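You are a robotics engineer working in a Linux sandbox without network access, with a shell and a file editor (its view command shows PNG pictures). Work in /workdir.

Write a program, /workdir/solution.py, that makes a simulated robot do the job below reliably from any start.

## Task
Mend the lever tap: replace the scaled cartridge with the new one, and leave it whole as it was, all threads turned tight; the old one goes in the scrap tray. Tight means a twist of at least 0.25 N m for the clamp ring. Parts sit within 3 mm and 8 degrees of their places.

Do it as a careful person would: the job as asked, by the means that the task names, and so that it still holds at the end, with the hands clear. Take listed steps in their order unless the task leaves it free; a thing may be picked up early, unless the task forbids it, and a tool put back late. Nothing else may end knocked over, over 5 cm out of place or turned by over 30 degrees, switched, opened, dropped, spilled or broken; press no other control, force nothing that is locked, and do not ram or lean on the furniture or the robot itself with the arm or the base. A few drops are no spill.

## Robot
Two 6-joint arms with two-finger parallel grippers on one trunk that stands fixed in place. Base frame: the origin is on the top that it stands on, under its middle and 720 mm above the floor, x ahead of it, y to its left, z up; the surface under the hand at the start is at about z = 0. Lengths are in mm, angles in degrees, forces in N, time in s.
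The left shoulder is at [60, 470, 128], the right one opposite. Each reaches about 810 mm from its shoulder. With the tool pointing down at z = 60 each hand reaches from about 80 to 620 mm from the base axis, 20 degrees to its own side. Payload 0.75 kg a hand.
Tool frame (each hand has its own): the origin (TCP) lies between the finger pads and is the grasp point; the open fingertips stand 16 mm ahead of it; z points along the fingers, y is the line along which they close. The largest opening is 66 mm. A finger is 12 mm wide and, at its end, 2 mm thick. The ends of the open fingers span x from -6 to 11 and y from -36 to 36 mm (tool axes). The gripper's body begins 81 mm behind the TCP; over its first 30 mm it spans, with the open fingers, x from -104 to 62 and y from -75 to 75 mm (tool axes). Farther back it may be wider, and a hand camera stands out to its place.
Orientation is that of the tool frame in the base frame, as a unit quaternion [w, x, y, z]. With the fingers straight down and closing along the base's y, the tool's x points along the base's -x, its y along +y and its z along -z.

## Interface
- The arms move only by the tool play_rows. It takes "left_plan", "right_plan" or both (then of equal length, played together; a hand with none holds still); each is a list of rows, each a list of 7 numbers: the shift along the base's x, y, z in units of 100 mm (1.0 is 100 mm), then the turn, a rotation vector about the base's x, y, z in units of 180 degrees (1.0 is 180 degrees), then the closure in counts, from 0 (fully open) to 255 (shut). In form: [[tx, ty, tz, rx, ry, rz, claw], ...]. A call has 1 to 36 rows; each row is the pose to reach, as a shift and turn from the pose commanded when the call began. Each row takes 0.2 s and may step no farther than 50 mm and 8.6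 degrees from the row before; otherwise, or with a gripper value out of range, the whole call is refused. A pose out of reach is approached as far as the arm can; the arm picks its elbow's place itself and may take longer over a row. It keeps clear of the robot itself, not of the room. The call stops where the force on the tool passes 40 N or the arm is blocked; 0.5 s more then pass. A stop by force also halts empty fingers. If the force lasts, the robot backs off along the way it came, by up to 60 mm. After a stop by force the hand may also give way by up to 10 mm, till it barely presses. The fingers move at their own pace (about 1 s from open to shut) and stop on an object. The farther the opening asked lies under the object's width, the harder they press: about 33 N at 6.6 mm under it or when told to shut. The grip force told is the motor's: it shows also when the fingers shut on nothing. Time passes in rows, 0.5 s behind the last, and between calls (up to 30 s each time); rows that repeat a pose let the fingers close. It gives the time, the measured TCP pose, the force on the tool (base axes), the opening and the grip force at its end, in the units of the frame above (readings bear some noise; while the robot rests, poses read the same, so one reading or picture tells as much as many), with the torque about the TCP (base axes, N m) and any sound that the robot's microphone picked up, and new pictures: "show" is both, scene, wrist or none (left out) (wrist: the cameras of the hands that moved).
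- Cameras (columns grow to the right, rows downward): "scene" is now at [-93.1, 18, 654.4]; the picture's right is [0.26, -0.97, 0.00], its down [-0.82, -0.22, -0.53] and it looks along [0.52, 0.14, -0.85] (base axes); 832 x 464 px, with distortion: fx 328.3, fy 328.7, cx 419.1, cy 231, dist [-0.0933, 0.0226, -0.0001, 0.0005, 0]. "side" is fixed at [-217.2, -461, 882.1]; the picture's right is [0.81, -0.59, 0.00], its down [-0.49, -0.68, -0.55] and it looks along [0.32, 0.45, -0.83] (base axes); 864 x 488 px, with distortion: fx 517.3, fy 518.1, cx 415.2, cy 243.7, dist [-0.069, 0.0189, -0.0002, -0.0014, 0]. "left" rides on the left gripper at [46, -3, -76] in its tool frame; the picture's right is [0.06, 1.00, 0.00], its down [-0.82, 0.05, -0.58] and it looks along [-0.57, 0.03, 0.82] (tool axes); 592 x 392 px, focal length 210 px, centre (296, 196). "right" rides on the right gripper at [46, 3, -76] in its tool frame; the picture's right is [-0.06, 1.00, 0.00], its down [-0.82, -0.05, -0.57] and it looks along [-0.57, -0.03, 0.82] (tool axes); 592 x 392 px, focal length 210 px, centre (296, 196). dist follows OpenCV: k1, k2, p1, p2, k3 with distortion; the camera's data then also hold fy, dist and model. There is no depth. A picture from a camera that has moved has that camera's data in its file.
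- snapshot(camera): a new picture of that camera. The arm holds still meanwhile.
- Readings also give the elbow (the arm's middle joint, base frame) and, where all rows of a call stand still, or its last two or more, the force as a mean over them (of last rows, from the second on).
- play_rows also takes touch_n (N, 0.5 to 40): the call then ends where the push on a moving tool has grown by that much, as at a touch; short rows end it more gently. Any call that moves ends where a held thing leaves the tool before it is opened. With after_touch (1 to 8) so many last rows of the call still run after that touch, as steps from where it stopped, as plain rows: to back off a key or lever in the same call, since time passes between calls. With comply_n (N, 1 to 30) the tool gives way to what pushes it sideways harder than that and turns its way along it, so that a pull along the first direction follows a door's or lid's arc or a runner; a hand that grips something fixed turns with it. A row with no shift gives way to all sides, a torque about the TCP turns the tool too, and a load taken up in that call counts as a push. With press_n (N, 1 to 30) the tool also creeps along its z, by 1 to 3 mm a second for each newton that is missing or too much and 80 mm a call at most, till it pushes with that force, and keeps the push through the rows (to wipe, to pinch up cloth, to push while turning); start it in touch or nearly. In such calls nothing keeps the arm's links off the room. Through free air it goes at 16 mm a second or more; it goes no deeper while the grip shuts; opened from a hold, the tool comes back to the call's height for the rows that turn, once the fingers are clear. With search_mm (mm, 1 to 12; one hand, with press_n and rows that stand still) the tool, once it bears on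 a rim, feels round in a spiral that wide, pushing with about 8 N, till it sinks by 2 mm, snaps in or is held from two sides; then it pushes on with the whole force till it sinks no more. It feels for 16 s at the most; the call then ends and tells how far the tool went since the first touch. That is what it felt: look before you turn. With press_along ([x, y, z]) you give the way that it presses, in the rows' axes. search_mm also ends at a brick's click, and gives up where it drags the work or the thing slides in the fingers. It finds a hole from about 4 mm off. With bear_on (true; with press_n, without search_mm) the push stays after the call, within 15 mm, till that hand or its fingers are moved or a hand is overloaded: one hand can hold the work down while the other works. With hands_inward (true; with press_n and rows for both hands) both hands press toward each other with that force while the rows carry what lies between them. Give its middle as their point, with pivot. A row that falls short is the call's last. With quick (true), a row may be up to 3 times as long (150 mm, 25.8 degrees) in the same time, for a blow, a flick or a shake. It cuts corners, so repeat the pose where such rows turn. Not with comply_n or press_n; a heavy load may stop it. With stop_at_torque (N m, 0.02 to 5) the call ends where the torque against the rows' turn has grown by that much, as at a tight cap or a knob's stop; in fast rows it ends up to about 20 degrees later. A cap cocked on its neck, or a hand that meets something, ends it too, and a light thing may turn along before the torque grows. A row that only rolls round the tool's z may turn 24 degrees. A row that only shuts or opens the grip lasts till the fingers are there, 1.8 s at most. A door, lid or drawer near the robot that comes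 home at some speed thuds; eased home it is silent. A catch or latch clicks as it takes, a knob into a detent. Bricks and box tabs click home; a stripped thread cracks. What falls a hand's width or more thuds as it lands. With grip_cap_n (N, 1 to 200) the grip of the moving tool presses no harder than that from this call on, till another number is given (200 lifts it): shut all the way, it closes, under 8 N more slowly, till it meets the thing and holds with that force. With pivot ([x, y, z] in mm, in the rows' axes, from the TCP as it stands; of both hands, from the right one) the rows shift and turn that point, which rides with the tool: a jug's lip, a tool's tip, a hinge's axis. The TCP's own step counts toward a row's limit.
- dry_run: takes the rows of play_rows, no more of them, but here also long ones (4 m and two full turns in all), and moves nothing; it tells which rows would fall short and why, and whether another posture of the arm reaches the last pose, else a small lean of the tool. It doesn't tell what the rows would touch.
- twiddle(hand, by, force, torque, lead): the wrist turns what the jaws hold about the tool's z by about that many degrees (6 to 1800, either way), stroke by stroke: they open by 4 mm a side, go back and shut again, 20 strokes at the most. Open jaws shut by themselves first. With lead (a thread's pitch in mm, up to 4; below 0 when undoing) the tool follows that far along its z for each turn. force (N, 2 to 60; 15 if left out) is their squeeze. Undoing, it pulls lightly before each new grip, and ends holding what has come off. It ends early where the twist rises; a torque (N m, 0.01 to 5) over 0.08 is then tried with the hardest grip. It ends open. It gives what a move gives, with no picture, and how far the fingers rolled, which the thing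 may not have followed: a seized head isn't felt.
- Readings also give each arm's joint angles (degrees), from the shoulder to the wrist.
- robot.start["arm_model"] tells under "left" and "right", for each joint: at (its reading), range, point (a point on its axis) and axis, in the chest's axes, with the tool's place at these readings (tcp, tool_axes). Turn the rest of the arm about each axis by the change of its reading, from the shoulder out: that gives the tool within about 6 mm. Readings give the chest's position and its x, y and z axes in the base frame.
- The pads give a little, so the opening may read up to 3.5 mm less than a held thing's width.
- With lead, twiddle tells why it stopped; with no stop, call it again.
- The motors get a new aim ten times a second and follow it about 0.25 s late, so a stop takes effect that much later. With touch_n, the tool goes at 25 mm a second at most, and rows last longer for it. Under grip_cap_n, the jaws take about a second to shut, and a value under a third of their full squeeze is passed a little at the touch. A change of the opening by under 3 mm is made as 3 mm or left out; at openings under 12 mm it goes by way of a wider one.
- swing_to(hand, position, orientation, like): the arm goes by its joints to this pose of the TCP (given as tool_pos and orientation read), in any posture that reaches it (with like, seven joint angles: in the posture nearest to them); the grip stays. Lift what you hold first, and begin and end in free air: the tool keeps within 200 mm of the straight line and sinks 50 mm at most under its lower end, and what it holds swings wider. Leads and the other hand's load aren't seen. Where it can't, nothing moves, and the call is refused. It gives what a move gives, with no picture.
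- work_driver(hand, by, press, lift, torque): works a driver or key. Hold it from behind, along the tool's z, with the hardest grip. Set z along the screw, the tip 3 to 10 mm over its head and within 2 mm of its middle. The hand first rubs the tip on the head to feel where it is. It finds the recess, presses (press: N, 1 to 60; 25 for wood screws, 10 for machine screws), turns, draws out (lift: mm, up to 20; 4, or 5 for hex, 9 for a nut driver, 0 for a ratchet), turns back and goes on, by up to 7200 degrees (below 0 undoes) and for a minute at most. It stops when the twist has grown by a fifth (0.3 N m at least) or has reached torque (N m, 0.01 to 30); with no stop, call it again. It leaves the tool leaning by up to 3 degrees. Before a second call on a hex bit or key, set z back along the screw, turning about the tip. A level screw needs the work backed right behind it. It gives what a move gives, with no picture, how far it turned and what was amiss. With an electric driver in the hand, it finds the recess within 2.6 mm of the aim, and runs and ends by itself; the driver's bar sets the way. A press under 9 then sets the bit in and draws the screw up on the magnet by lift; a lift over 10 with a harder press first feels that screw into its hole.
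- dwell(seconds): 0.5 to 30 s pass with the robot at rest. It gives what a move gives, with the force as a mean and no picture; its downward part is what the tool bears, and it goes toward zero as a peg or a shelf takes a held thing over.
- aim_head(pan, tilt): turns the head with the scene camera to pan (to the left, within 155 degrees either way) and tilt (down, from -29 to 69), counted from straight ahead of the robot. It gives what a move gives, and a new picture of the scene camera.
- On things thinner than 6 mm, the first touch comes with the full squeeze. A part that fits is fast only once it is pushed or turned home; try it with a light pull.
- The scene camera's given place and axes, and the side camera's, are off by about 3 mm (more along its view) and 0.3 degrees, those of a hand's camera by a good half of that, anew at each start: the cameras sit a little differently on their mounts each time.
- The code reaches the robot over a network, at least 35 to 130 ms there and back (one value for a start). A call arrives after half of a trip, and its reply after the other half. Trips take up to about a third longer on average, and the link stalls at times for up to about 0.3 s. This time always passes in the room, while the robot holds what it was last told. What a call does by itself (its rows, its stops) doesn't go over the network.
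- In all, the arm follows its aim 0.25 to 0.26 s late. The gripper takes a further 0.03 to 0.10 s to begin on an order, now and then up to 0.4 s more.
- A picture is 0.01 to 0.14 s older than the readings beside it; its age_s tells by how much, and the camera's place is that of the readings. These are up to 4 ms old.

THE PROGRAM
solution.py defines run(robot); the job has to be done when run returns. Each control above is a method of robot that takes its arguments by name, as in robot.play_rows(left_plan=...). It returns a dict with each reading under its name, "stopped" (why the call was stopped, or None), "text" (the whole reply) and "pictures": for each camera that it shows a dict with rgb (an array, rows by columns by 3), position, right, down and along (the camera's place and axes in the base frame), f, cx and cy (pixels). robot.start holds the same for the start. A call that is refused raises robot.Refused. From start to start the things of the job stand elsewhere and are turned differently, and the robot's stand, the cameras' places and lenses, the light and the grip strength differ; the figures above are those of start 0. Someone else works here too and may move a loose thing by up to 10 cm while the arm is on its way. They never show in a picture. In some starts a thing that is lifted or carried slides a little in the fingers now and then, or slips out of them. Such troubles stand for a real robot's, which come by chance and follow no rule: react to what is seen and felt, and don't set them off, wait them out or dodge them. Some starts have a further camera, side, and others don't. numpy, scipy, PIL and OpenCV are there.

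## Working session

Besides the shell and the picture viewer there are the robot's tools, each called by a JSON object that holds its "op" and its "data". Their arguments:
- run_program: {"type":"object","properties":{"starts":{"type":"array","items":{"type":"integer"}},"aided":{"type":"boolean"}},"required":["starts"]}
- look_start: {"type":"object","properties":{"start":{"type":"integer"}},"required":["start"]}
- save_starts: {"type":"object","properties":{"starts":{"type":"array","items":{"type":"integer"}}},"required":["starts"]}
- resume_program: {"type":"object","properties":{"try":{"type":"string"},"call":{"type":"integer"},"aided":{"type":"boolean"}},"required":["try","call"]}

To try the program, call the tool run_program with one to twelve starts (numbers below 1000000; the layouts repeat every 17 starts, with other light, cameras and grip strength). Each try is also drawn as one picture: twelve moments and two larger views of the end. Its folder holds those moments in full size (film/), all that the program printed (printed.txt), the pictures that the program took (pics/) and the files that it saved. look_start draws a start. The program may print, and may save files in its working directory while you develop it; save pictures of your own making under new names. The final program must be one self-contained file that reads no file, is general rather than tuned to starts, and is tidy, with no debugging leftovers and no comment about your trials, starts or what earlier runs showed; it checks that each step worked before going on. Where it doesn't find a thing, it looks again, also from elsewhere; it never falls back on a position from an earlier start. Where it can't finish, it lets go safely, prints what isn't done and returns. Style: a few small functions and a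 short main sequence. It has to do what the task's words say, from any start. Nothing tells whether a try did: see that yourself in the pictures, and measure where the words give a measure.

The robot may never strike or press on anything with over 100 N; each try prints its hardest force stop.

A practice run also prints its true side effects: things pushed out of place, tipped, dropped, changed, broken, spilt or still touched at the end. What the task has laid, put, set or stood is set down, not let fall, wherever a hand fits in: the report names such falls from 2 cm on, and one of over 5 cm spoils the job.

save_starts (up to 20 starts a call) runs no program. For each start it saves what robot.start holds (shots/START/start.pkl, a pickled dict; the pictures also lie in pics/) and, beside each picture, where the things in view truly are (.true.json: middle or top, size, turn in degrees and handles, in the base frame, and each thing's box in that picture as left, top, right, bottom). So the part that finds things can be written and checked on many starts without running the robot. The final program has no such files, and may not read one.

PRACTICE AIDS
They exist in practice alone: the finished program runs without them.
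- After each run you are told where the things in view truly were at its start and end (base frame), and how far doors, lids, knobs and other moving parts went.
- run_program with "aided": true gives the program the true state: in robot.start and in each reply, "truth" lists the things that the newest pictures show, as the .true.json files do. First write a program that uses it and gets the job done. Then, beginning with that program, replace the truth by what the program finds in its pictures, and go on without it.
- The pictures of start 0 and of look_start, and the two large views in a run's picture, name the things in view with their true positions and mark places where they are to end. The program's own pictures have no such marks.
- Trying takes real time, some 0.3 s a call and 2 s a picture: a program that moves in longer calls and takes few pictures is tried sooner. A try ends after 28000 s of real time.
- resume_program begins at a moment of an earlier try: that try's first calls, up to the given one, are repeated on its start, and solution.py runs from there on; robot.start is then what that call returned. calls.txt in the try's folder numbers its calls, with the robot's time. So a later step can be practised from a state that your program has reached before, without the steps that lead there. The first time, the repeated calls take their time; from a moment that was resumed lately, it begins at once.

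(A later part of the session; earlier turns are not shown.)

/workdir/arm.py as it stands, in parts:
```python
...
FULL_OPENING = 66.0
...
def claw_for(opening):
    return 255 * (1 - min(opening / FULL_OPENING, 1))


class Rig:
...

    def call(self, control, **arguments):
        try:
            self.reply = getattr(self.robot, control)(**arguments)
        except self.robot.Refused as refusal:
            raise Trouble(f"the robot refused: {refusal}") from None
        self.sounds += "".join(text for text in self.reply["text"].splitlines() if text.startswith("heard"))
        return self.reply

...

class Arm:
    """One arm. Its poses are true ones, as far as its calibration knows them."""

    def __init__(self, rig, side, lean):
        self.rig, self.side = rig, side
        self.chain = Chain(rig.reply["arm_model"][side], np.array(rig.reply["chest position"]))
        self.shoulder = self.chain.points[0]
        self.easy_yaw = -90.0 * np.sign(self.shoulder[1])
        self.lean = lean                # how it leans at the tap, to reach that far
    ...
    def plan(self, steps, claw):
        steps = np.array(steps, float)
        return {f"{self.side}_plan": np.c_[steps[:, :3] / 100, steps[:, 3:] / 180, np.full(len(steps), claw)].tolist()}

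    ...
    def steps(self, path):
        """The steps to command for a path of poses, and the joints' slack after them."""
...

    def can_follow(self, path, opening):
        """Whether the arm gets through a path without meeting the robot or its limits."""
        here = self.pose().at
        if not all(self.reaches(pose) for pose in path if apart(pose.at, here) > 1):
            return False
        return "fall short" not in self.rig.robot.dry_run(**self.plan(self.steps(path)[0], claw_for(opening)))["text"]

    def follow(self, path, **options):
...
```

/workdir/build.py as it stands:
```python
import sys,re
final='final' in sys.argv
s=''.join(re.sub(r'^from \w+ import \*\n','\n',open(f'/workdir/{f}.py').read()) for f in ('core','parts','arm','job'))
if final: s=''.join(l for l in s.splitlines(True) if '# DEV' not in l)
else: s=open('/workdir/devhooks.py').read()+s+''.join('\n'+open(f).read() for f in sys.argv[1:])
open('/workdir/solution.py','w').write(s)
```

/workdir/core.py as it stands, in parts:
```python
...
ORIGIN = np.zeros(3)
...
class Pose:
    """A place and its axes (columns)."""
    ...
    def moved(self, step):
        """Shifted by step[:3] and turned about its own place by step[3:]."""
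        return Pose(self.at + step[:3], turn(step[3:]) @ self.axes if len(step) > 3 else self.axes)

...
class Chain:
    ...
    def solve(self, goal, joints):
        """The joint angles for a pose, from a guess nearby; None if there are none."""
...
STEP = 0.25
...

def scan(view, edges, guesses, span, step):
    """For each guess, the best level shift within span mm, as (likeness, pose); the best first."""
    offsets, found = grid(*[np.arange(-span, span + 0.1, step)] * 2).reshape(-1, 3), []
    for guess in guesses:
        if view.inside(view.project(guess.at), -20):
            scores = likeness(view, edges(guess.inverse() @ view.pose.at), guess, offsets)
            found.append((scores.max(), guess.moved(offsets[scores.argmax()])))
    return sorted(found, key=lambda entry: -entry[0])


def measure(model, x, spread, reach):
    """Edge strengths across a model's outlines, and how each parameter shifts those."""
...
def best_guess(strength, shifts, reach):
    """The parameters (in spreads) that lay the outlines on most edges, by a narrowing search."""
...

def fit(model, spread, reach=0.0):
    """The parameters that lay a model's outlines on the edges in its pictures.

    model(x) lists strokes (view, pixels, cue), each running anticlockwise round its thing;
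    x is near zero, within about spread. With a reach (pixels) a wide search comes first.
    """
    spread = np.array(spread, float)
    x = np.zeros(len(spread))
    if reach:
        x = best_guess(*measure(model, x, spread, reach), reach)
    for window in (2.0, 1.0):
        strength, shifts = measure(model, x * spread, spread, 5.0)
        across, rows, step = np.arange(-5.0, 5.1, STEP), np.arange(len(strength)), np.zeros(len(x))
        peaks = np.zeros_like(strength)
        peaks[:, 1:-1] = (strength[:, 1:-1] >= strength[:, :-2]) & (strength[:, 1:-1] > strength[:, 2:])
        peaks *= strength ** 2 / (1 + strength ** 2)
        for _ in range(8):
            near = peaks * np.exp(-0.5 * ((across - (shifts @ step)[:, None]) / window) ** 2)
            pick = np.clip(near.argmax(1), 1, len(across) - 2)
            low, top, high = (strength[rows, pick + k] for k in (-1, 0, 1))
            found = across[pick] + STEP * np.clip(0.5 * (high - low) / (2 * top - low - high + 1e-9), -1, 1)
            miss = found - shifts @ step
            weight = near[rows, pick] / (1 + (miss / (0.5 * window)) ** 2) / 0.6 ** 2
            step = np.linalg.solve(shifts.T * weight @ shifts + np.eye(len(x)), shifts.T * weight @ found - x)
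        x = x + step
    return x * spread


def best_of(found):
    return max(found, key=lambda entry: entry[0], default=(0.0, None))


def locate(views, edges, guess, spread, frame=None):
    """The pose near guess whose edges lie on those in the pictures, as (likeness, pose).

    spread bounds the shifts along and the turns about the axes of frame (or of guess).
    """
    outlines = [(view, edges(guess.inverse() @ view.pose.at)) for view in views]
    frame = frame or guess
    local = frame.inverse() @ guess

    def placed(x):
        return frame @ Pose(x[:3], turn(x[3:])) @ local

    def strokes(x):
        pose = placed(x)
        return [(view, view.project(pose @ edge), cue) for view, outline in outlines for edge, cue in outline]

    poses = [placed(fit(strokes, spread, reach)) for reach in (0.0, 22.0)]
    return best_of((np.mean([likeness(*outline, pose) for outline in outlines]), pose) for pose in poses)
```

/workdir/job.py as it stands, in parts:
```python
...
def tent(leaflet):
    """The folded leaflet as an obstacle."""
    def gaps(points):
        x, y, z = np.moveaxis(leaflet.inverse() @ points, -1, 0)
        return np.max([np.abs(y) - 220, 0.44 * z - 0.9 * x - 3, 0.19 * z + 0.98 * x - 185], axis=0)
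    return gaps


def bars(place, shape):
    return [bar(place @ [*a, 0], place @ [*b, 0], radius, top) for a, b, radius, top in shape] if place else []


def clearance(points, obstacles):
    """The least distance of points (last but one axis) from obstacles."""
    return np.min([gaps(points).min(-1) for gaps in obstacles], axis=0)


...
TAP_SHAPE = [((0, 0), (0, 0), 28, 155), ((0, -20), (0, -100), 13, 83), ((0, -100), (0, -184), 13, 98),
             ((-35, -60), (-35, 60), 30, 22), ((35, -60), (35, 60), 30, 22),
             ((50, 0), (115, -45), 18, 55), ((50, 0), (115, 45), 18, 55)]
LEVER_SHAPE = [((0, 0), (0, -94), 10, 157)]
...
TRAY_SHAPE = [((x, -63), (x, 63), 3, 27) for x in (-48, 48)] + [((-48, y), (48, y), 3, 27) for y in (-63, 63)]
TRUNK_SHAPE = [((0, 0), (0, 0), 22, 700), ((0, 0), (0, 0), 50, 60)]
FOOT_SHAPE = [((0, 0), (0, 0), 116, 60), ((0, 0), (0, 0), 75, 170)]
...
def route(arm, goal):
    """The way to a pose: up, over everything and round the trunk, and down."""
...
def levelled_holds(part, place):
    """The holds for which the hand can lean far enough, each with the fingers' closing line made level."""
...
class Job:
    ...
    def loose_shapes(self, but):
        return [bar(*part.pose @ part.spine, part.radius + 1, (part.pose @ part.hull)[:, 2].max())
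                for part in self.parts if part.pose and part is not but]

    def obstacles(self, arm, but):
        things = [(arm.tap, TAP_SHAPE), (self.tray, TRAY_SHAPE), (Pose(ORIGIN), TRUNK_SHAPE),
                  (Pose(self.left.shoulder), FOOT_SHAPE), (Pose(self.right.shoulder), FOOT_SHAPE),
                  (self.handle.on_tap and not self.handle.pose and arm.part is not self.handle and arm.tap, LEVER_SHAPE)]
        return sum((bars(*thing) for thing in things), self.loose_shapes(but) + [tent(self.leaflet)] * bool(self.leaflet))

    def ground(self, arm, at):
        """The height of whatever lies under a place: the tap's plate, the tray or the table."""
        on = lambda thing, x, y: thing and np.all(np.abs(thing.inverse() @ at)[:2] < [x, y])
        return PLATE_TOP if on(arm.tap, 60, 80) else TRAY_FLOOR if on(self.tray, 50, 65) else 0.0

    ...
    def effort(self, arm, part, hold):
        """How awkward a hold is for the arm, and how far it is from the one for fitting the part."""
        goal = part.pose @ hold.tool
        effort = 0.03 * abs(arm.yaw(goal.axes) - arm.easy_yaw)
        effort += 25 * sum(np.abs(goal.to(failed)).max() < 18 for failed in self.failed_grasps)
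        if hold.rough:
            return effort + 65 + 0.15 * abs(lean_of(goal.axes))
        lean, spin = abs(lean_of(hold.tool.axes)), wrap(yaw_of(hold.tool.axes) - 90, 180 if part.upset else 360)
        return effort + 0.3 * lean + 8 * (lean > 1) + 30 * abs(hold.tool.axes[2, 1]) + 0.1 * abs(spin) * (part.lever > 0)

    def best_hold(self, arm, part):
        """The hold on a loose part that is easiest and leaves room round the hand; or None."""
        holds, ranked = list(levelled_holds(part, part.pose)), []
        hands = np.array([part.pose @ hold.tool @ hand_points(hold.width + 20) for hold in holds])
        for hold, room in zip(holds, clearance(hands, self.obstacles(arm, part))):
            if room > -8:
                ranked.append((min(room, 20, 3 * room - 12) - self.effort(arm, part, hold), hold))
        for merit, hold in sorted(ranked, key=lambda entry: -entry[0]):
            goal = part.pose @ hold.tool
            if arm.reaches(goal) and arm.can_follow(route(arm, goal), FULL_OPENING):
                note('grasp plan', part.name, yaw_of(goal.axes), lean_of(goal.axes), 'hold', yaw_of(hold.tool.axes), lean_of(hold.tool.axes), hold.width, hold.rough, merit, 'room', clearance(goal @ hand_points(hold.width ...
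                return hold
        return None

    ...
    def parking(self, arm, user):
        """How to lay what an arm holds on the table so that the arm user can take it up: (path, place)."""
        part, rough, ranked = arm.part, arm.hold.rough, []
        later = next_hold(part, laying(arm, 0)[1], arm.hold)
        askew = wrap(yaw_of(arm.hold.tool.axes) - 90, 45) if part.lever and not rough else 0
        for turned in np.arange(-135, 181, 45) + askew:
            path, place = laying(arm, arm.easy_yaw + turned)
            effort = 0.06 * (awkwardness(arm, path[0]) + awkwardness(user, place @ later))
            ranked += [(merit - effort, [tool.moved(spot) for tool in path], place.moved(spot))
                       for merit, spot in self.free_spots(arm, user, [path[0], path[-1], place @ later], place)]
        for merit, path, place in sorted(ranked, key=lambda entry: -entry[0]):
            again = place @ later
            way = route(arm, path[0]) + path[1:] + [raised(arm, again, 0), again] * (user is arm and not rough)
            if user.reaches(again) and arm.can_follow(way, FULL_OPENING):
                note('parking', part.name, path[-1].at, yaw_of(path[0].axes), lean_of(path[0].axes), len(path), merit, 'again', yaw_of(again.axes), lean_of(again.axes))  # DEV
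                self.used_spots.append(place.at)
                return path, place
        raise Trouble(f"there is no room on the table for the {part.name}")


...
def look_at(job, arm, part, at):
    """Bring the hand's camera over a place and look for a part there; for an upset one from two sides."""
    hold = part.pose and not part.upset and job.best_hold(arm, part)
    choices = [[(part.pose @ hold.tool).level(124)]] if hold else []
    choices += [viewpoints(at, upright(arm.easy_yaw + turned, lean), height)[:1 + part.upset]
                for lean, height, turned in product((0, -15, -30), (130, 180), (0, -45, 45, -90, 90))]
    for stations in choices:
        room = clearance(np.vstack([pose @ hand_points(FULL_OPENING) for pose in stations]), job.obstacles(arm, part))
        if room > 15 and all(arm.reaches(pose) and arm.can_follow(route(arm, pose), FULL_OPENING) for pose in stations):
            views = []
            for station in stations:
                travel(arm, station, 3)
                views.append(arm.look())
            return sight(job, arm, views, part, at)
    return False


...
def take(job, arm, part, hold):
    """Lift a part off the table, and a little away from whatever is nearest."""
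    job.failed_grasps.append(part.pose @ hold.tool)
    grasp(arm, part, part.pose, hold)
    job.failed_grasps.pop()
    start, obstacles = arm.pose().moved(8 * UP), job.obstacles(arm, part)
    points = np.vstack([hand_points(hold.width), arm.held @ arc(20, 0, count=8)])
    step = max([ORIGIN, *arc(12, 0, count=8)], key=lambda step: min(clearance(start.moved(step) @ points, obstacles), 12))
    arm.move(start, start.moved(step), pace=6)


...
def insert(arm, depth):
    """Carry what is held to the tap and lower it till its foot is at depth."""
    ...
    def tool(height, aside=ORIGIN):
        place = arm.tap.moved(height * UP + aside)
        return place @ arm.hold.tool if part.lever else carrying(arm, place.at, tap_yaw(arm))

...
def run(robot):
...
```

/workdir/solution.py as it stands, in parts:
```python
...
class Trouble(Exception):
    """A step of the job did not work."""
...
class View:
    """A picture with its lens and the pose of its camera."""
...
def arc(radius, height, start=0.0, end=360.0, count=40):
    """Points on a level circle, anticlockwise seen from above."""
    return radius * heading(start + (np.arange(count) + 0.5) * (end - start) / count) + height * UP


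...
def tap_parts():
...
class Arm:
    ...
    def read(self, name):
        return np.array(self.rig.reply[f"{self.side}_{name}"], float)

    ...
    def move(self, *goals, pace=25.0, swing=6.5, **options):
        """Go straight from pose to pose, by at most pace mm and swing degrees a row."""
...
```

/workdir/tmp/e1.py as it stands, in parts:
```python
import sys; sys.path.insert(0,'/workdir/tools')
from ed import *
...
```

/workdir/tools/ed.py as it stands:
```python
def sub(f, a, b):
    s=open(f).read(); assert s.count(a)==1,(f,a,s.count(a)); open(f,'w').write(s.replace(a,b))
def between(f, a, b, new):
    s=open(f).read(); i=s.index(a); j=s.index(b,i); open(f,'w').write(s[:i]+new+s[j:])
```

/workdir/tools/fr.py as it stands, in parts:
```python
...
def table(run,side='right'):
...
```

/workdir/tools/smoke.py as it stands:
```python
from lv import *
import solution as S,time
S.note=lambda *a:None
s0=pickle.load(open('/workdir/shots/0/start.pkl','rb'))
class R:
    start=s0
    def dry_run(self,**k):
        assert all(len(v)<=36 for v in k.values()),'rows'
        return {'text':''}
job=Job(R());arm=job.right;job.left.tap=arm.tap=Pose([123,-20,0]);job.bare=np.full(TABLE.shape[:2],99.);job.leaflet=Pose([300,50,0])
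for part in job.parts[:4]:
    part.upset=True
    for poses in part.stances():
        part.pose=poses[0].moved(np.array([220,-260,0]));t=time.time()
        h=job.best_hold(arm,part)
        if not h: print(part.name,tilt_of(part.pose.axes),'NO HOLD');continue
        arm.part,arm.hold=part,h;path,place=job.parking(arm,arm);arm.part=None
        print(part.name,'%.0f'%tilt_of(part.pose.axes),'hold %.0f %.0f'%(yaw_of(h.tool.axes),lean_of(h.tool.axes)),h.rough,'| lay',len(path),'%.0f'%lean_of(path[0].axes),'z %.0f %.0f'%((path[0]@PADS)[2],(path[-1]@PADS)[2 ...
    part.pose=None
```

```bash
cd /workdir; cat > tmp/e2.py <<'EOF'
import sys; sys.path.insert(0,'/workdir/tools')
from ed import *
s=open('core.py').read()
if not s.startswith('"""'):
    open('core.py','w').write('''"""Mend the lever tap: take it apart, scrap the scaled cartridge, fit the new one and put it together again.

The head's camera finds the things on the table. Each hand then learns its true pose from pictures
of the tap, and finds every part by laying the part's outline on the edges in its own pictures.
Every step checks its result, and begins anew from what it sees if something went wrong.
The main sequence is run(), at the end.
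"""
'''+s)
between('job.py','    def obstacles(self, arm, but):','    def ground(','''    def obstacles(self, arm, but):
        things = [(arm.tap, TAP_SHAPE), (self.tray, TRAY_SHAPE), (Pose(ORIGIN), TRUNK_SHAPE),
                  (Pose(self.left.shoulder), FOOT_SHAPE), (Pose(self.right.shoulder), FOOT_SHAPE)]
        if self.handle.on_tap and not self.handle.pose and arm.part is not self.handle:
            things.append((arm.tap, LEVER_SHAPE))
        leaflet = [tent(self.leaflet)] if self.leaflet else []
        return sum((bars(*thing) for thing in things), self.loose_shapes(but) + leaflet)

''')
sub('job.py','''        return effort + 0.3 * lean + 8 * (lean > 1) + 30 * abs(hold.tool.axes[2, 1]) + 0.1 * abs(spin) * (part.lever > 0)
''','''        effort += 0.1 * abs(spin) if part.lever else 0
        return effort + 0.3 * lean + 8 * (lean > 1) + 30 * abs(hold.tool.axes[2, 1])
''')
sub('job.py','''    step = max([ORIGIN, *arc(12, 0, count=8)], key=lambda step: min(clearance(start.moved(step) @ points, obstacles), 12))
    arm.move(start, start.moved(step), pace=6)
''','''    goals = [start.moved(step) for step in (ORIGIN, *arc(12, 0, count=8))]
    arm.move(start, max(goals, key=lambda goal: min(clearance(goal @ points, obstacles), 12)), pace=6)
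''')
sub('job.py','''        for merit, hold in sorted(ranked, key=lambda entry: -entry[0]):
            goal''','''        for _, hold in best_first(ranked):
            goal''')
sub('job.py',"hold.width, hold.rough, merit, 'room'","hold.width, hold.rough, _, 'room'")
sub('job.py','''        for merit, path, place in sorted(ranked, key=lambda entry: -entry[0]):''','''        for _, path, place in best_first(ranked):''')
sub('job.py',"len(path), merit, 'again'","len(path), _, 'again'")
sub('core.py','''    return sorted(found, key=lambda entry: -entry[0])
''','''    return best_first(found)
''')
sub('core.py','''def best_of(found):
    return max(found, key=lambda entry: entry[0], default=(0.0, None))


''','')
sub('core.py','''def scan(view,''','''def best_of(found):
    return max(found, key=lambda entry: entry[0], default=(0.0, None))


def best_first(found):
    return sorted(found, key=lambda entry: -entry[0])


def scan(view,''')
between('core.py','def fit(model, spread','def locate(','''def best_step(strength, shifts, x, window):
    """The step from the parameters x (in spreads) that lays the outlines on the edges within a window."""
    across, rows, step = np.arange(-5.0, 5.1, STEP), np.arange(len(strength)), np.zeros(len(x))
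    peaks = np.zeros_like(strength)
    peaks[:, 1:-1] = (strength[:, 1:-1] >= strength[:, :-2]) & (strength[:, 1:-1] > strength[:, 2:])
    peaks *= strength ** 2 / (1 + strength ** 2)
    for _ in range(8):
        near = peaks * np.exp(-0.5 * ((across - (shifts @ step)[:, None]) / window) ** 2)
        pick = np.clip(near.argmax(1), 1, len(across) - 2)
        low, top, high = (strength[rows, pick + k] for k in (-1, 0, 1))
        found = across[pick] + STEP * np.clip(0.5 * (high - low) / (2 * top - low - high + 1e-9), -1, 1)
        miss = found - shifts @ step
        weight = near[rows, pick] / (1 + (miss / (0.5 * window)) ** 2) / 0.6 ** 2
        step = np.linalg.solve(shifts.T * weight @ shifts + np.eye(len(x)), shifts.T * weight @ found - x)
    return step


def fit(model, spread, reach=0.0):
    """The parameters that lay a model's outlines on the edges in its pictures.

    model(x) lists strokes (view, pixels, cue), each running anticlockwise round its thing;
    x is near zero, within about spread. With a reach (pixels) a wide search comes first.
    """
    spread = np.array(spread, float)
    x = np.zeros(len(spread))
    if reach:
        x = best_guess(*measure(model, x, spread, reach), reach)
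    for window in (2.0, 1.0):
        x = x + best_step(*measure(model, x * spread, spread, 5.0), x, window)
    return x * spread


''')
EOF
python3 tmp/e2.py; python3 tools/lint.py; python3 build.py; cd tools; python3 smoke.py | tail -3; cd ..; python3 build.py final; grep -n "note(\|DEV\|open(\|pickle\|truth" solution.py; sed -n 1,30p solution.py
```

```text
1602 lines
unused local leaflet_edges {'eye'}
unused local rim_edges {'eye'}
unused local hexagon_edges {'eye'}
long function run 24
undefined set()
171 functions
old cartridge 90 hold 180 40 False | lay 1 40 z 44 44 5.2s
old cartridge 135 hold 180 90 False | lay 9 40 z 42 44 7.8s
old cartridge 180 hold -90 130 False | lay 16 40 z 17 44 7.9s
"""Mend the lever tap: take it apart, scrap the scaled cartridge, fit the new one and put it together again.

The head's camera finds the things on the table. Each hand then learns its true pose from pictures
of the tap, and finds every part by laying the part's outline on the edges in its own pictures.
Every step checks its result, and begins anew from what it sees if something went wrong.
The main sequence is run(), at the end.
"""
from contextlib import suppress
from dataclasses import dataclass, replace
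from itertools import product
from typing import Callable

import cv2
import numpy as np
from scipy.ndimage import gaussian_filter1d
from scipy.spatial.transform import Rotation

ORIGIN = np.zeros(3)
UP = np.array([0.0, 0.0, 1.0])
DOWN = np.diag([-1.0, 1.0, -1.0])


class Trouble(Exception):
    """A step of the job did not work."""


class Lost(Trouble):
    """A part is not to be found where the hand can take it."""
```

```bash
cd /workdir; cat > tmp/e3.py <<'EOF'
import sys; sys.path.insert(0,'/workdir/tools')
from ed import *
between('arm.py','    def call(self, control','class Arm:','''    def ask(self, control, **arguments):
        try:
            return getattr(self.robot, control)(**arguments)
        except self.robot.Refused as refusal:
            raise Trouble(f"the robot refused: {refusal}") from None

    def call(self, control, **arguments):
        self.reply = self.ask(control, **arguments)
        self.sounds += "".join(text for text in self.reply["text"].splitlines() if text.startswith("heard"))
        return self.reply

    def look(self, camera):
        return View(self.ask("snapshot", camera=camera)["pictures"][camera])


''')
sub('arm.py','''        return "fall short" not in self.rig.robot.dry_run(**self.plan(self.steps(path)[0], claw_for(opening)))["text"]
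''','''        return "fall short" not in self.rig.ask("dry_run", **self.plan(self.steps(path)[0], self.claw_for(opening)))["text"]
'''.replace('self.claw_for(opening)','0'))
sub('arm.py','''    def can_follow(self, path, opening):
        """Whether the arm gets through a path without meeting the robot or its limits."""''','''    def can_follow(self, path):
        """Whether the arm gets through a path with open fingers, without meeting the robot or its limits."""''')
s=open('job.py').read()
import re
print(re.findall(r'can_follow\(.*',s))
s=s.replace('can_follow(route(arm, goal), FULL_OPENING)','can_follow(route(arm, goal))').replace('can_follow(way, FULL_OPENING)','can_follow(way)').replace('can_follow(route(arm, pose), FULL_OPENING)','can_follow(route(arm, pose))')
open('job.py','w').write(s)
EOF
python3 tmp/e3.py; grep -n "can_follow" *.py | grep -v solution; python3 build.py; cd tools; python3 smoke.py | tail -2; python3 - <<'EOF'
from lv import *
import solution as S
from scipy.spatial.transform import Rotation as R
for part in S.tap_parts()[:4]:
    n=[len(list(S.levelled_holds(part,S.Pose([0,0,0],r.as_matrix())))) for r in R.random(60,random_state=1)]
    print(part.name,min(n),max(n))
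EOF
```

```text
['can_follow(route(arm, goal), FULL_OPENING):', 'can_follow(way, FULL_OPENING):', 'can_follow(route(arm, pose), FULL_OPENING) for pose in stations):']
arm.py:132:    def can_follow(self, path):
job.py:251:            if arm.reaches(goal) and arm.can_follow(route(arm, goal)):
job.py:282:            if user.reaches(again) and arm.can_follow(way):
job.py:437:        if room > 15 and all(arm.reaches(pose) and arm.can_follow(route(arm, pose)) for pose in stations):
old cartridge 135 hold 180 90 False | lay 9 40 z 42 44 7.8s
old cartridge 180 hold -90 130 False | lay 16 40 z 17 44 8.0s
handle 8 181
dome cover 126 392
clamp ring 126 392
old cartridge 126 392
```

```bash
cd /workdir; python3 tools/lint.py; python3 build.py final; python3 -c "import solution"; for f in core parts arm job; do cp $f.py old/${f}_v4d.py; done; cp solution.py old/solution_v4d_final.py
```

```text
1605 lines
unused local leaflet_edges {'eye'}
unused local rim_edges {'eye'}
unused local hexagon_edges {'eye'}
long function run 24
undefined set()
172 functions
```

{"op": "run_program", "data": {"starts": [69,70,71,72,73,74,75,76,77,78,79,80]}}

```text
start 69: the program ran to its end; ended at 656 s after 404 calls; force stops 0; side effects: none; picture: runs/038_start69/film.png
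truly, at the start (base frame, mm): new cartridge middle [25.0, -99.0, 37.0], turned 123.0 degrees; dome cover middle [123.0, -20.0, 113.0], turned -90.0 degrees; tap handle middle [123.0, -57.0, 139.0], turned -90.0 degrees; tap scrap top [138.0, 240.0, 4.0], turned -90.0 degrees; lever tap leaflet middle [408.0, -171.0, 133.0], turned -110.0 degrees; scrap tray middle [138.0, 240.0, 14.0], turned -90.0 degrees
truly, at the end (base frame, mm): new cartridge middle [123.0, -20.0, 104.0], turned -129.0 degrees; dome cover middle [123.0, -20.0, 113.0], turned -92.0 degrees; tap handle middle [123.0, -57.0, 139.0], turned -90.0 degrees; scaled cartridge middle [133.0, 243.0, 41.0], turned -90.0 degrees; tap scrap top [138.0, 240.0, 4.0], turned -90.0 degrees; scrap tray middle [138.0, 240.0, 14.0], turned -90.0 degrees; lever tap leaflet middle [408.0, -171.0, 133.0], turned -110.0 degrees
The tap is mended.

start 70: the program ran to its end; ended at 736 s after 445 calls; force stops 0; side effects: none; picture: runs/038_start70/film.png
truly, at the start (base frame, mm): new cartridge middle [13.0, -119.0, 37.0], turned -159.0 degrees; dome cover middle [123.0, 30.0, 113.0], turned -90.0 degrees; tap handle middle [123.0, -7.0, 139.0], turned -90.0 degrees; tap scrap top [138.0, 290.0, 4.0], turned -90.0 degrees; scrap tray middle [138.0, 290.0, 14.0], turned -90.0 degrees; lever tap leaflet middle [379.0, 25.0, 133.0], turned -88.0 degrees
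truly, at the end (base frame, mm): new cartridge middle [123.0, 30.0, 104.0], turned 142.0 degrees; dome cover middle [123.0, 30.0, 113.0], turned -90.0 degrees; tap handle middle [123.0, -7.0, 139.0], turned -91.0 degrees; scaled cartridge middle [136.0, 290.0, 41.0], turned -88.0 degrees; tap scrap top [138.0, 290.0, 4.0], turned -90.0 degrees; scrap tray middle [138.0, 290.0, 14.0], turned -90.0 degrees; lever tap leaflet middle [379.0, 25.0, 133.0], turned -88.0 degrees
The tap is mended.

start 71: the program ran to its end; ended at 629 s after 379 calls; force stops 0; side effects: none; picture: runs/038_start71/film.png
truly, at the start (base frame, mm): new cartridge middle [256.0, -117.0, 37.0], turned 107.0 degrees; dome cover middle [173.0, -20.0, 113.0], turned -90.0 degrees; tap handle middle [173.0, -57.0, 139.0], turned -90.0 degrees; tap scrap top [188.0, 240.0, 4.0], turned -90.0 degrees; scrap tray middle [188.0, 240.0, 14.0], turned -90.0 degrees; lever tap leaflet middle [483.0, 18.0, 133.0], turned -96.0 degrees
truly, at the end (base frame, mm): new cartridge middle [173.0, -20.0, 104.0], turned 158.0 degrees; clamp ring middle [173.0, -20.0, 106.0], turned -58.0 degrees; dome cover middle [173.0, -20.0, 113.0], turned -91.0 degrees; tap handle middle [172.0, -57.0, 139.0], turned -91.0 degrees; scaled cartridge middle [188.0, 239.0, 41.0], turned -84.0 degrees; tap scrap top [188.0, 240.0, 4.0], turned -90.0 degrees; scrap tray middle [188.0, 240.0, 14.0], turned -90.0 degrees
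The tap is mended.

start 72: the program ran to its end; ended at 759 s after 442 calls; force stops 0; side effects: none; picture: runs/038_start72/film.png
truly, at the start (base frame, mm): new cartridge middle [102.0, -348.0, 37.0], turned 30.0 degrees; dome cover middle [173.0, -20.0, 113.0], turned -90.0 degrees; tap handle middle [173.0, -57.0, 139.0], turned -90.0 degrees; tap scrap top [188.0, 240.0, 4.0], turned -90.0 degrees; lever tap leaflet middle [419.0, -133.0, 133.0], turned -86.0 degrees; scrap tray middle [188.0, 240.0, 14.0], turned -90.0 degrees
truly, at the end (base frame, mm): new cartridge middle [173.0, -20.0, 104.0], turned 38.0 degrees; clamp ring middle [173.0, -20.0, 106.0], turned -59.0 degrees; dome cover middle [173.0, -20.0, 113.0], turned -100.0 degrees; tap handle middle [173.0, -57.0, 139.0], turned -90.0 degrees; scaled cartridge middle [188.0, 239.0, 41.0], turned -87.0 degrees; tap scrap top [188.0, 240.0, 4.0], turned -90.0 degrees; scrap tray middle [188.0, 240.0, 14.0], turned -90.0 degrees; lever tap leaflet middle [419.0, -133.0, 133.0], turned -86.0 degrees
The tap is mended.

start 73: the program ran to its end; ended at 605 s after 358 calls; force stops 0; side effects: none; picture: runs/038_start73/film.png
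truly, at the start (base frame, mm): new cartridge middle [35.0, -240.0, 37.0], turned -94.0 degrees; dome cover middle [173.0, -70.0, 113.0], turned -90.0 degrees; tap handle middle [173.0, -107.0, 139.0], turned -90.0 degrees; tap scrap top [188.0, 190.0, 4.0], turned -90.0 degrees; lever tap leaflet middle [427.0, -179.0, 133.0], turned -108.0 degrees; scrap tray middle [188.0, 190.0, 14.0], turned -90.0 degrees
truly, at the end (base frame, mm): new cartridge middle [173.0, -70.0, 104.0], turned -93.0 degrees; dome cover middle [173.0, -70.0, 113.0], turned -81.0 degrees; tap handle middle [173.0, -107.0, 139.0], turned -89.0 degrees; scaled cartridge middle [190.0, 188.0, 41.0], turned -90.0 degrees; tap scrap top [188.0, 190.0, 4.0], turned -90.0 degrees; lever tap leaflet middle [431.0, -183.0, 133.0], turned -107.0 degrees; scrap tray middle [188.0, 190.0, 14.0], turned -90.0 degrees
The tap is mended.

start 74: the program ran to its end; ended at 728 s after 420 calls; force stops 0; side effects: none; picture: runs/038_start74/film.png
truly, at the start (base frame, mm): new cartridge middle [34.0, -182.0, 37.0], turned -104.0 degrees; dome cover middle [173.0, -20.0, 113.0], turned -90.0 degrees; tap handle middle [173.0, -57.0, 139.0], turned -90.0 degrees; tap scrap top [188.0, 240.0, 4.0], turned -90.0 degrees; lever tap leaflet middle [417.0, -98.0, 133.0], turned -96.0 degrees; scrap tray middle [188.0, 240.0, 14.0], turned -90.0 degrees
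truly, at the end (base frame, mm): new cartridge middle [173.0, -20.0, 104.0], turned -103.0 degrees; clamp ring middle [173.0, -20.0, 106.0], turned 61.0 degrees; dome cover middle [173.0, -20.0, 113.0], turned -97.0 degrees; tap handle middle [173.0, -57.0, 139.0], turned -90.0 degrees; scaled cartridge middle [188.0, 240.0, 41.0], turned -83.0 degrees; tap scrap top [188.0, 240.0, 4.0], turned -90.0 degrees; scrap tray middle [188.0, 240.0, 14.0], turned -90.0 degrees; lever tap leaflet middle [417.0, -98.0, 133.0], turned -96.0 degrees
The tap is mended.

start 75: the program ran to its end; ended at 613 s after 380 calls; force stops 0; side effects: none; picture: runs/038_start75/film.png
truly, at the start (base frame, mm): new cartridge middle [158.0, -242.0, 37.0], turned -106.0 degrees; dome cover middle [173.0, -20.0, 113.0], turned -90.0 degrees; tap handle middle [173.0, -57.0, 139.0], turned -90.0 degrees; tap scrap top [188.0, 240.0, 4.0], turned -90.0 degrees; lever tap leaflet middle [464.0, -152.0, 133.0], turned -88.0 degrees; scrap tray middle [188.0, 240.0, 14.0], turned -90.0 degrees
truly, at the end (base frame, mm): new cartridge middle [173.0, -20.0, 104.0], turned -75.0 degrees; clamp ring middle [173.0, -20.0, 106.0], turned -178.0 degrees; dome cover middle [173.0, -20.0, 113.0], turned -92.0 degrees; tap handle middle [172.0, -57.0, 139.0], turned -91.0 degrees; scaled cartridge middle [188.0, 239.0, 41.0], turned -87.0 degrees; tap scrap top [188.0, 240.0, 4.0], turned -90.0 degrees; scrap tray middle [188.0, 240.0, 14.0], turned -90.0 degrees; lever tap leaflet middle [464.0, -152.0, 133.0], turned -88.0 degrees
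The tap is mended.

start 76: the program ran to its end; ended at 733 s after 425 calls; force stops 0; side effects: none; picture: runs/038_start76/film.png
truly, at the start (base frame, mm): new cartridge middle [71.0, -221.0, 37.0], turned -34.0 degrees; dome cover middle [123.0, 30.0, 113.0], turned -90.0 degrees; tap handle middle [123.0, -7.0, 139.0], turned -90.0 degrees; tap scrap top [138.0, 290.0, 4.0], turned -90.0 degrees; lever tap leaflet middle [405.0, 55.0, 133.0], turned -92.0 degrees; scrap tray middle [138.0, 290.0, 14.0], turned -90.0 degrees
truly, at the end (base frame, mm): new cartridge middle [123.0, 30.0, 104.0], turned -43.0 degrees; clamp ring middle [123.0, 30.0, 106.0], turned -58.0 degrees; dome cover middle [123.0, 30.0, 113.0], turned -92.0 degrees; tap handle middle [124.0, -7.0, 139.0], turned -88.0 degrees; scaled cartridge middle [136.0, 290.0, 41.0], turned -86.0 degrees; tap scrap top [138.0, 290.0, 4.0], turned -90.0 degrees; scrap tray middle [138.0, 290.0, 14.0], turned -90.0 degrees; lever tap leaflet middle [405.0, 55.0, 133.0], turned -92.0 degrees
The tap is mended.

start 77: the program ran to its end; ended at 657 s after 391 calls; force stops 0; side effects: none; picture: runs/038_start77/film.png
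truly, at the start (base frame, mm): new cartridge middle [38.0, -253.0, 37.0], turned 86.0 degrees; dome cover middle [123.0, 30.0, 113.0], turned -90.0 degrees; tap handle middle [123.0, -7.0, 139.0], turned -90.0 degrees; tap scrap top [138.0, 290.0, 4.0], turned -90.0 degrees; lever tap leaflet middle [414.0, 100.0, 133.0], turned -107.0 degrees; scrap tray middle [138.0, 290.0, 14.0], turned -90.0 degrees
truly, at the end (base frame, mm): new cartridge middle [123.0, 30.0, 104.0], turned 85.0 degrees; dome cover middle [123.0, 30.0, 113.0], turned -91.0 degrees; tap handle middle [122.0, -7.0, 139.0], turned -92.0 degrees; scaled cartridge middle [137.0, 288.0, 41.0], turned -80.0 degrees; tap scrap top [138.0, 290.0, 4.0], turned -90.0 degrees; scrap tray middle [138.0, 290.0, 14.0], turned -90.0 degrees; lever tap leaflet middle [414.0, 100.0, 133.0], turned -107.0 degrees
The tap is mended.

start 78: the program ran to its end; ended at 599 s after 356 calls; force stops 0; side effects: none; picture: runs/038_start78/film.png
truly, at the start (base frame, mm): new cartridge middle [141.0, -245.0, 37.0], turned -66.0 degrees; dome cover middle [173.0, -70.0, 113.0], turned -90.0 degrees; tap handle middle [173.0, -107.0, 139.0], turned -90.0 degrees; tap scrap top [188.0, 190.0, 4.0], turned -90.0 degrees; lever tap leaflet middle [432.0, -174.0, 133.0], turned -102.0 degrees; scrap tray middle [188.0, 190.0, 14.0], turned -90.0 degrees
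truly, at the end (base frame, mm): new cartridge middle [173.0, -70.0, 104.0], turned 29.0 degrees; clamp ring middle [173.0, -70.0, 106.0], turned 60.0 degrees; dome cover middle [173.0, -70.0, 113.0], turned -91.0 degrees; tap handle middle [172.0, -107.0, 139.0], turned -91.0 degrees; scaled cartridge middle [187.0, 191.0, 41.0], turned -90.0 degrees; tap scrap top [188.0, 190.0, 4.0], turned -90.0 degrees; scrap tray middle [188.0, 190.0, 14.0], turned -90.0 degrees; lever tap leaflet middle [432.0, -174.0, 133.0], turned -102.0 degrees
The tap is mended.

start 79: the program ran to its end; ended at 843 s after 507 calls; force stops 0; side effects: none; picture: runs/038_start79/film.png
truly, at the start (base frame, mm): new cartridge middle [220.0, -221.0, 37.0], turned 77.0 degrees; dome cover middle [123.0, -20.0, 113.0], turned -90.0 degrees; tap handle middle [123.0, -57.0, 139.0], turned -90.0 degrees; tap scrap top [138.0, 240.0, 4.0], turned -90.0 degrees; lever tap leaflet middle [425.0, -29.0, 133.0], turned -77.0 degrees; scrap tray middle [138.0, 240.0, 14.0], turned -90.0 degrees
truly, at the end (base frame, mm): new cartridge middle [123.0, -20.0, 104.0], turned -168.0 degrees; clamp ring middle [123.0, -20.0, 106.0], turned 62.0 degrees; dome cover middle [123.0, -20.0, 113.0], turned -90.0 degrees; tap handle middle [122.0, -57.0, 139.0], turned -91.0 degrees; scaled cartridge middle [138.0, 237.0, 41.0], turned -87.0 degrees; tap scrap top [138.0, 240.0, 4.0], turned -90.0 degrees; scrap tray middle [138.0, 240.0, 14.0], turned -90.0 degrees
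The tap is mended.

start 80: the program ran to its end; ended at 2555 s after 795 calls; force stops 0; side effects: none; picture: runs/038_start80/film.png
truly, at the start (base frame, mm): new cartridge middle [62.0, -56.0, 37.0], turned 88.0 degrees; dome cover middle [173.0, 30.0, 113.0], turned -90.0 degrees; tap handle middle [173.0, -7.0, 139.0], turned -90.0 degrees; tap scrap top [188.0, 290.0, 4.0], turned -90.0 degrees; scrap tray middle [188.0, 290.0, 14.0], turned -90.0 degrees; lever tap leaflet middle [443.0, -62.0, 133.0], turned -107.0 degrees
truly, at the end (base frame, mm): new cartridge middle [173.0, 30.0, 104.0], turned -170.0 degrees; dome cover middle [173.0, 30.0, 113.0], turned -94.0 degrees; tap handle middle [132.0, -273.0, 16.0], turned -80.0 degrees; scaled cartridge middle [206.0, 311.0, 41.0], turned -70.0 degrees; tap scrap top [188.0, 310.0, 4.0], turned -66.0 degrees; scrap tray middle [188.0, 310.0, 14.0], turned -66.0 degrees; lever tap leaflet middle [443.0, -62.0, 133.0], turned -107.0 degrees
Stopped: the fingers missed the handle. Not done: press the handle on.
```

View /workdir/runs/038_start80/film.png

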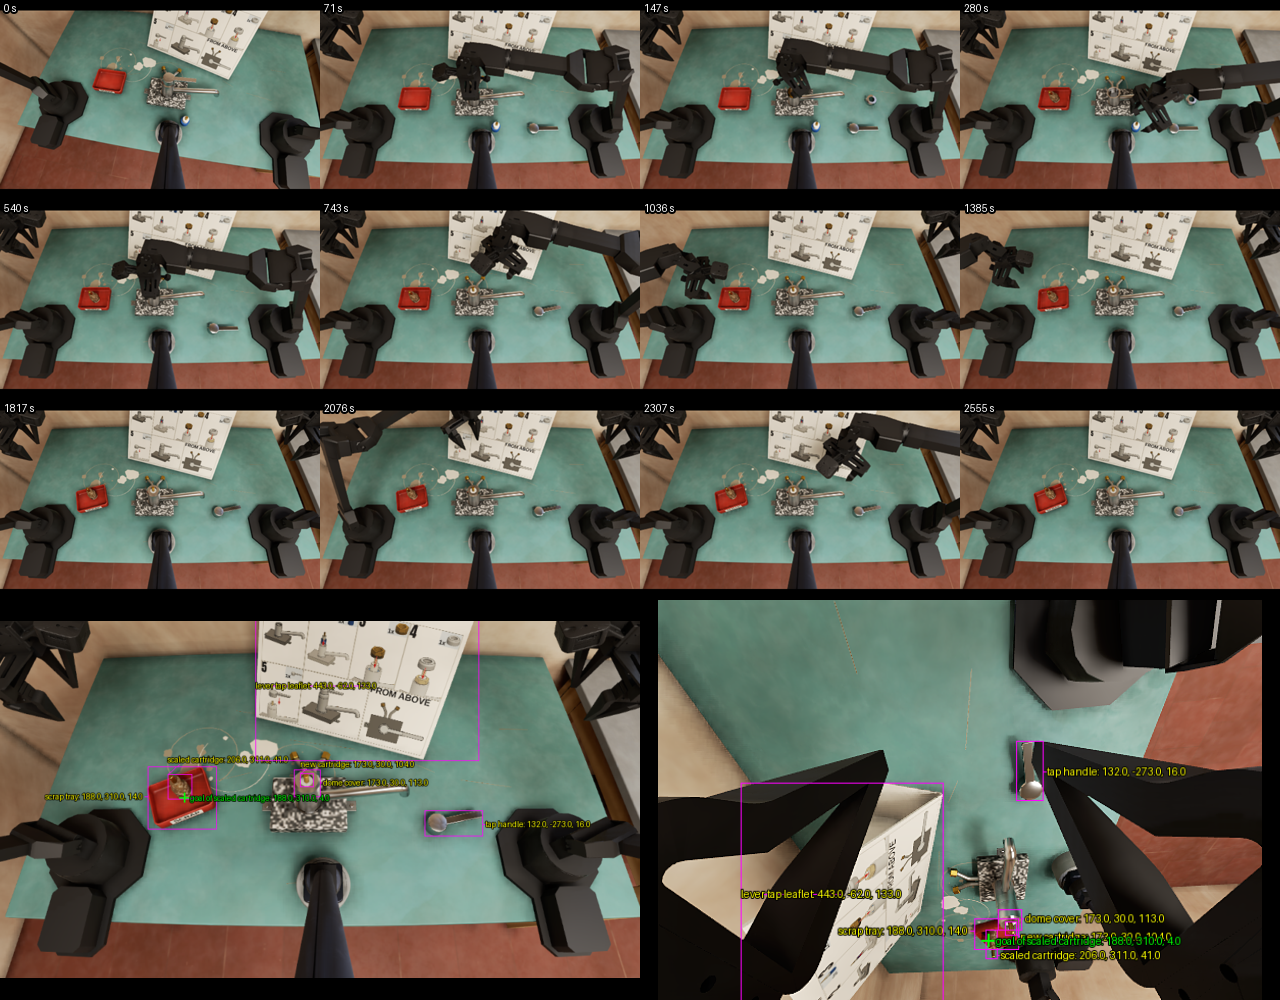

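```bash
cd /workdir; ls runs/038_start80; wc -l runs/038_start80/calls.txt; head -5 runs/038_start80/calls.txt | cut -c1-300; grep -n -i "stop\|heard\|left the" runs/038_start80/calls.txt | cut -c1-200 | head -60; ls runs/038_start80/pics | grep png | tr '\n' ' '
```

```text
calls.txt
film
film.png
pics
printed.txt
solution.py
795 runs/038_start80/calls.txt
1 5.2 s play_rows
2 10.5 s play_rows
3 11.7 s aim_head
4 26.1 s play_rows
5 26.2 s snapshot
000_left.png 000_right.png 000_scene.png 000_side.png 005_scene.png 008_right.png 010_right.png 012_right.png 015_right.png 018_right.png 028_scene.png 037_right.png 042_right.png 052_scene.png 061_right.png 065_right.png 148_scene.png 156_right.png 159_left.png 162_left.png 164_left.png 166_left.png 169_left.png 178_left.png 184_left.png 192_right.png 196_right.png 207_right.png 245_right.png 250_right.png 253_right.png 265_right.png 339_right.png 345_right.png 348_right.png 358_right.png 375_right.png 398_right.png 413_right.png 418_right.png 422_right.png 424_scene.png 428_right.png 431_right.png 436_right.png 438_right.png 444_right.png 446_right.png 451_right.png 453_right.png 457_right.png 459_right.png 464_right.png 468_right.png 470_right.png 473_scene.png 478_right.png 480_right.png 484_right.png 487_right.png 493_right.png 496_right.png 499_scene.png 503_left.png 506_left.png 511_left.png 513_left.png 517_left.png 525_scene.png 530_right.png 532_right.png 538_right.png 541_right.png 547_right.png 549_right.png 553_right.png 555_right.png 560_right.png 564_right.png 566_right.png 568_scene.png 572_right.png 575_right.png 577_scene.png 582_left.png 584_left.png 587_left.png 591_left.png 593_left.png 598_left.png 602_left.png 604_left.png 608_left.png 614_left.png 617_left.png 623_left.png 625_left.png 629_left.png 631_left.png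 633_scene.png 638_left.png 640_left.png 643_left.png 651_scene.png 655_right.png 657_right.png 662_right.png 664_right.png 670_right.png 672_right.png 676_right.png 678_right.png 683_right.png 685_right.png 688_scene.png 692_right.png 695_right.png 697_scene.png 702_left.png 704_left.png 707_left.png 711_left.png 713_left.png 718_left.png 720_left.png 726_left.png 731_left.png 733_left.png 738_left.png 740_left.png 745_left.png 747_left.png 749_scene.png 754_left.png 756_left.png 761_left.png 771_scene.png 775_right.png 778_right.png 785_right.png 788_right.png 792_right.png 794_right.png 801_right.png 806_right.png 808_right.png 813_right.png 818_right.png 820_right.png 822_scene.png 827_right.png 830_right.png 832_scene.png 837_left.png 839_left.png 843_left.png 845_left.png 850_left.png 
```

```bash
cd /workdir; python3 - <<'EOF'
import cv2,numpy as np
d='runs/038_start80/pics/'
names=['413_right','418_right','422_right','428_right','431_right','436_right','438_right','424_scene','511_left','513_left','517_left','525_scene']
ims=[]
for n in names:
    im=cv2.resize(cv2.imread(d+n+'.png'),(532,352));cv2.putText(im,n,(4,18),0,.6,(0,255,255),2);ims.append(im)
cv2.imwrite('tmp/a.png',np.vstack([np.hstack(ims[k:k+3]) for k in range(0,12,3)]))
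EOF
```

```text
(no output)
```

View /workdir/tmp/a.png

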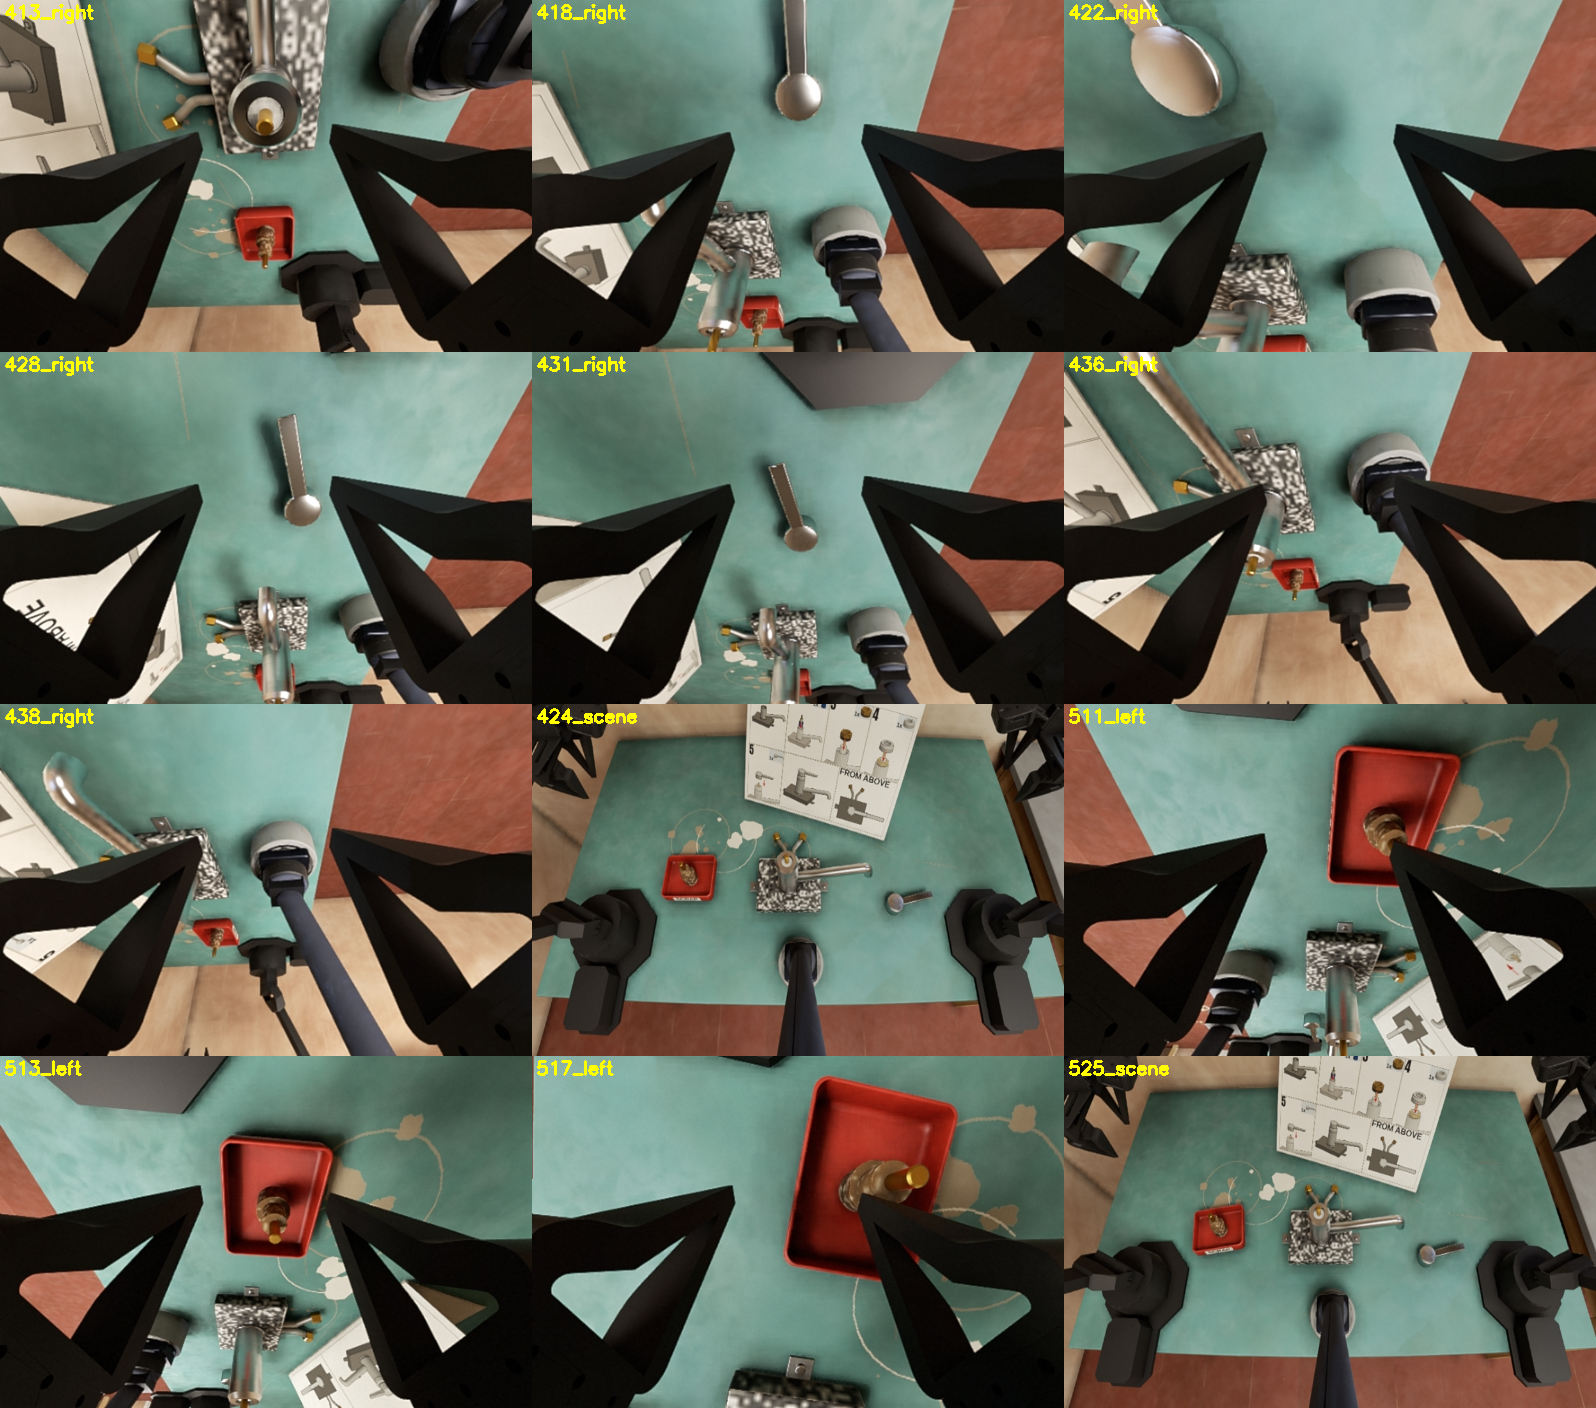

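{"op": "save_starts", "data": {"starts": [80,73]}}

```text
shots/80: start.pkl, pics/000_scene.true.json, pics/000_right.true.json, pics/000_left.true.json, pics/000_side.true.json
shots/73: start.pkl, pics/000_scene.true.json, pics/000_right.true.json, pics/000_left.true.json, pics/000_side.true.json
```

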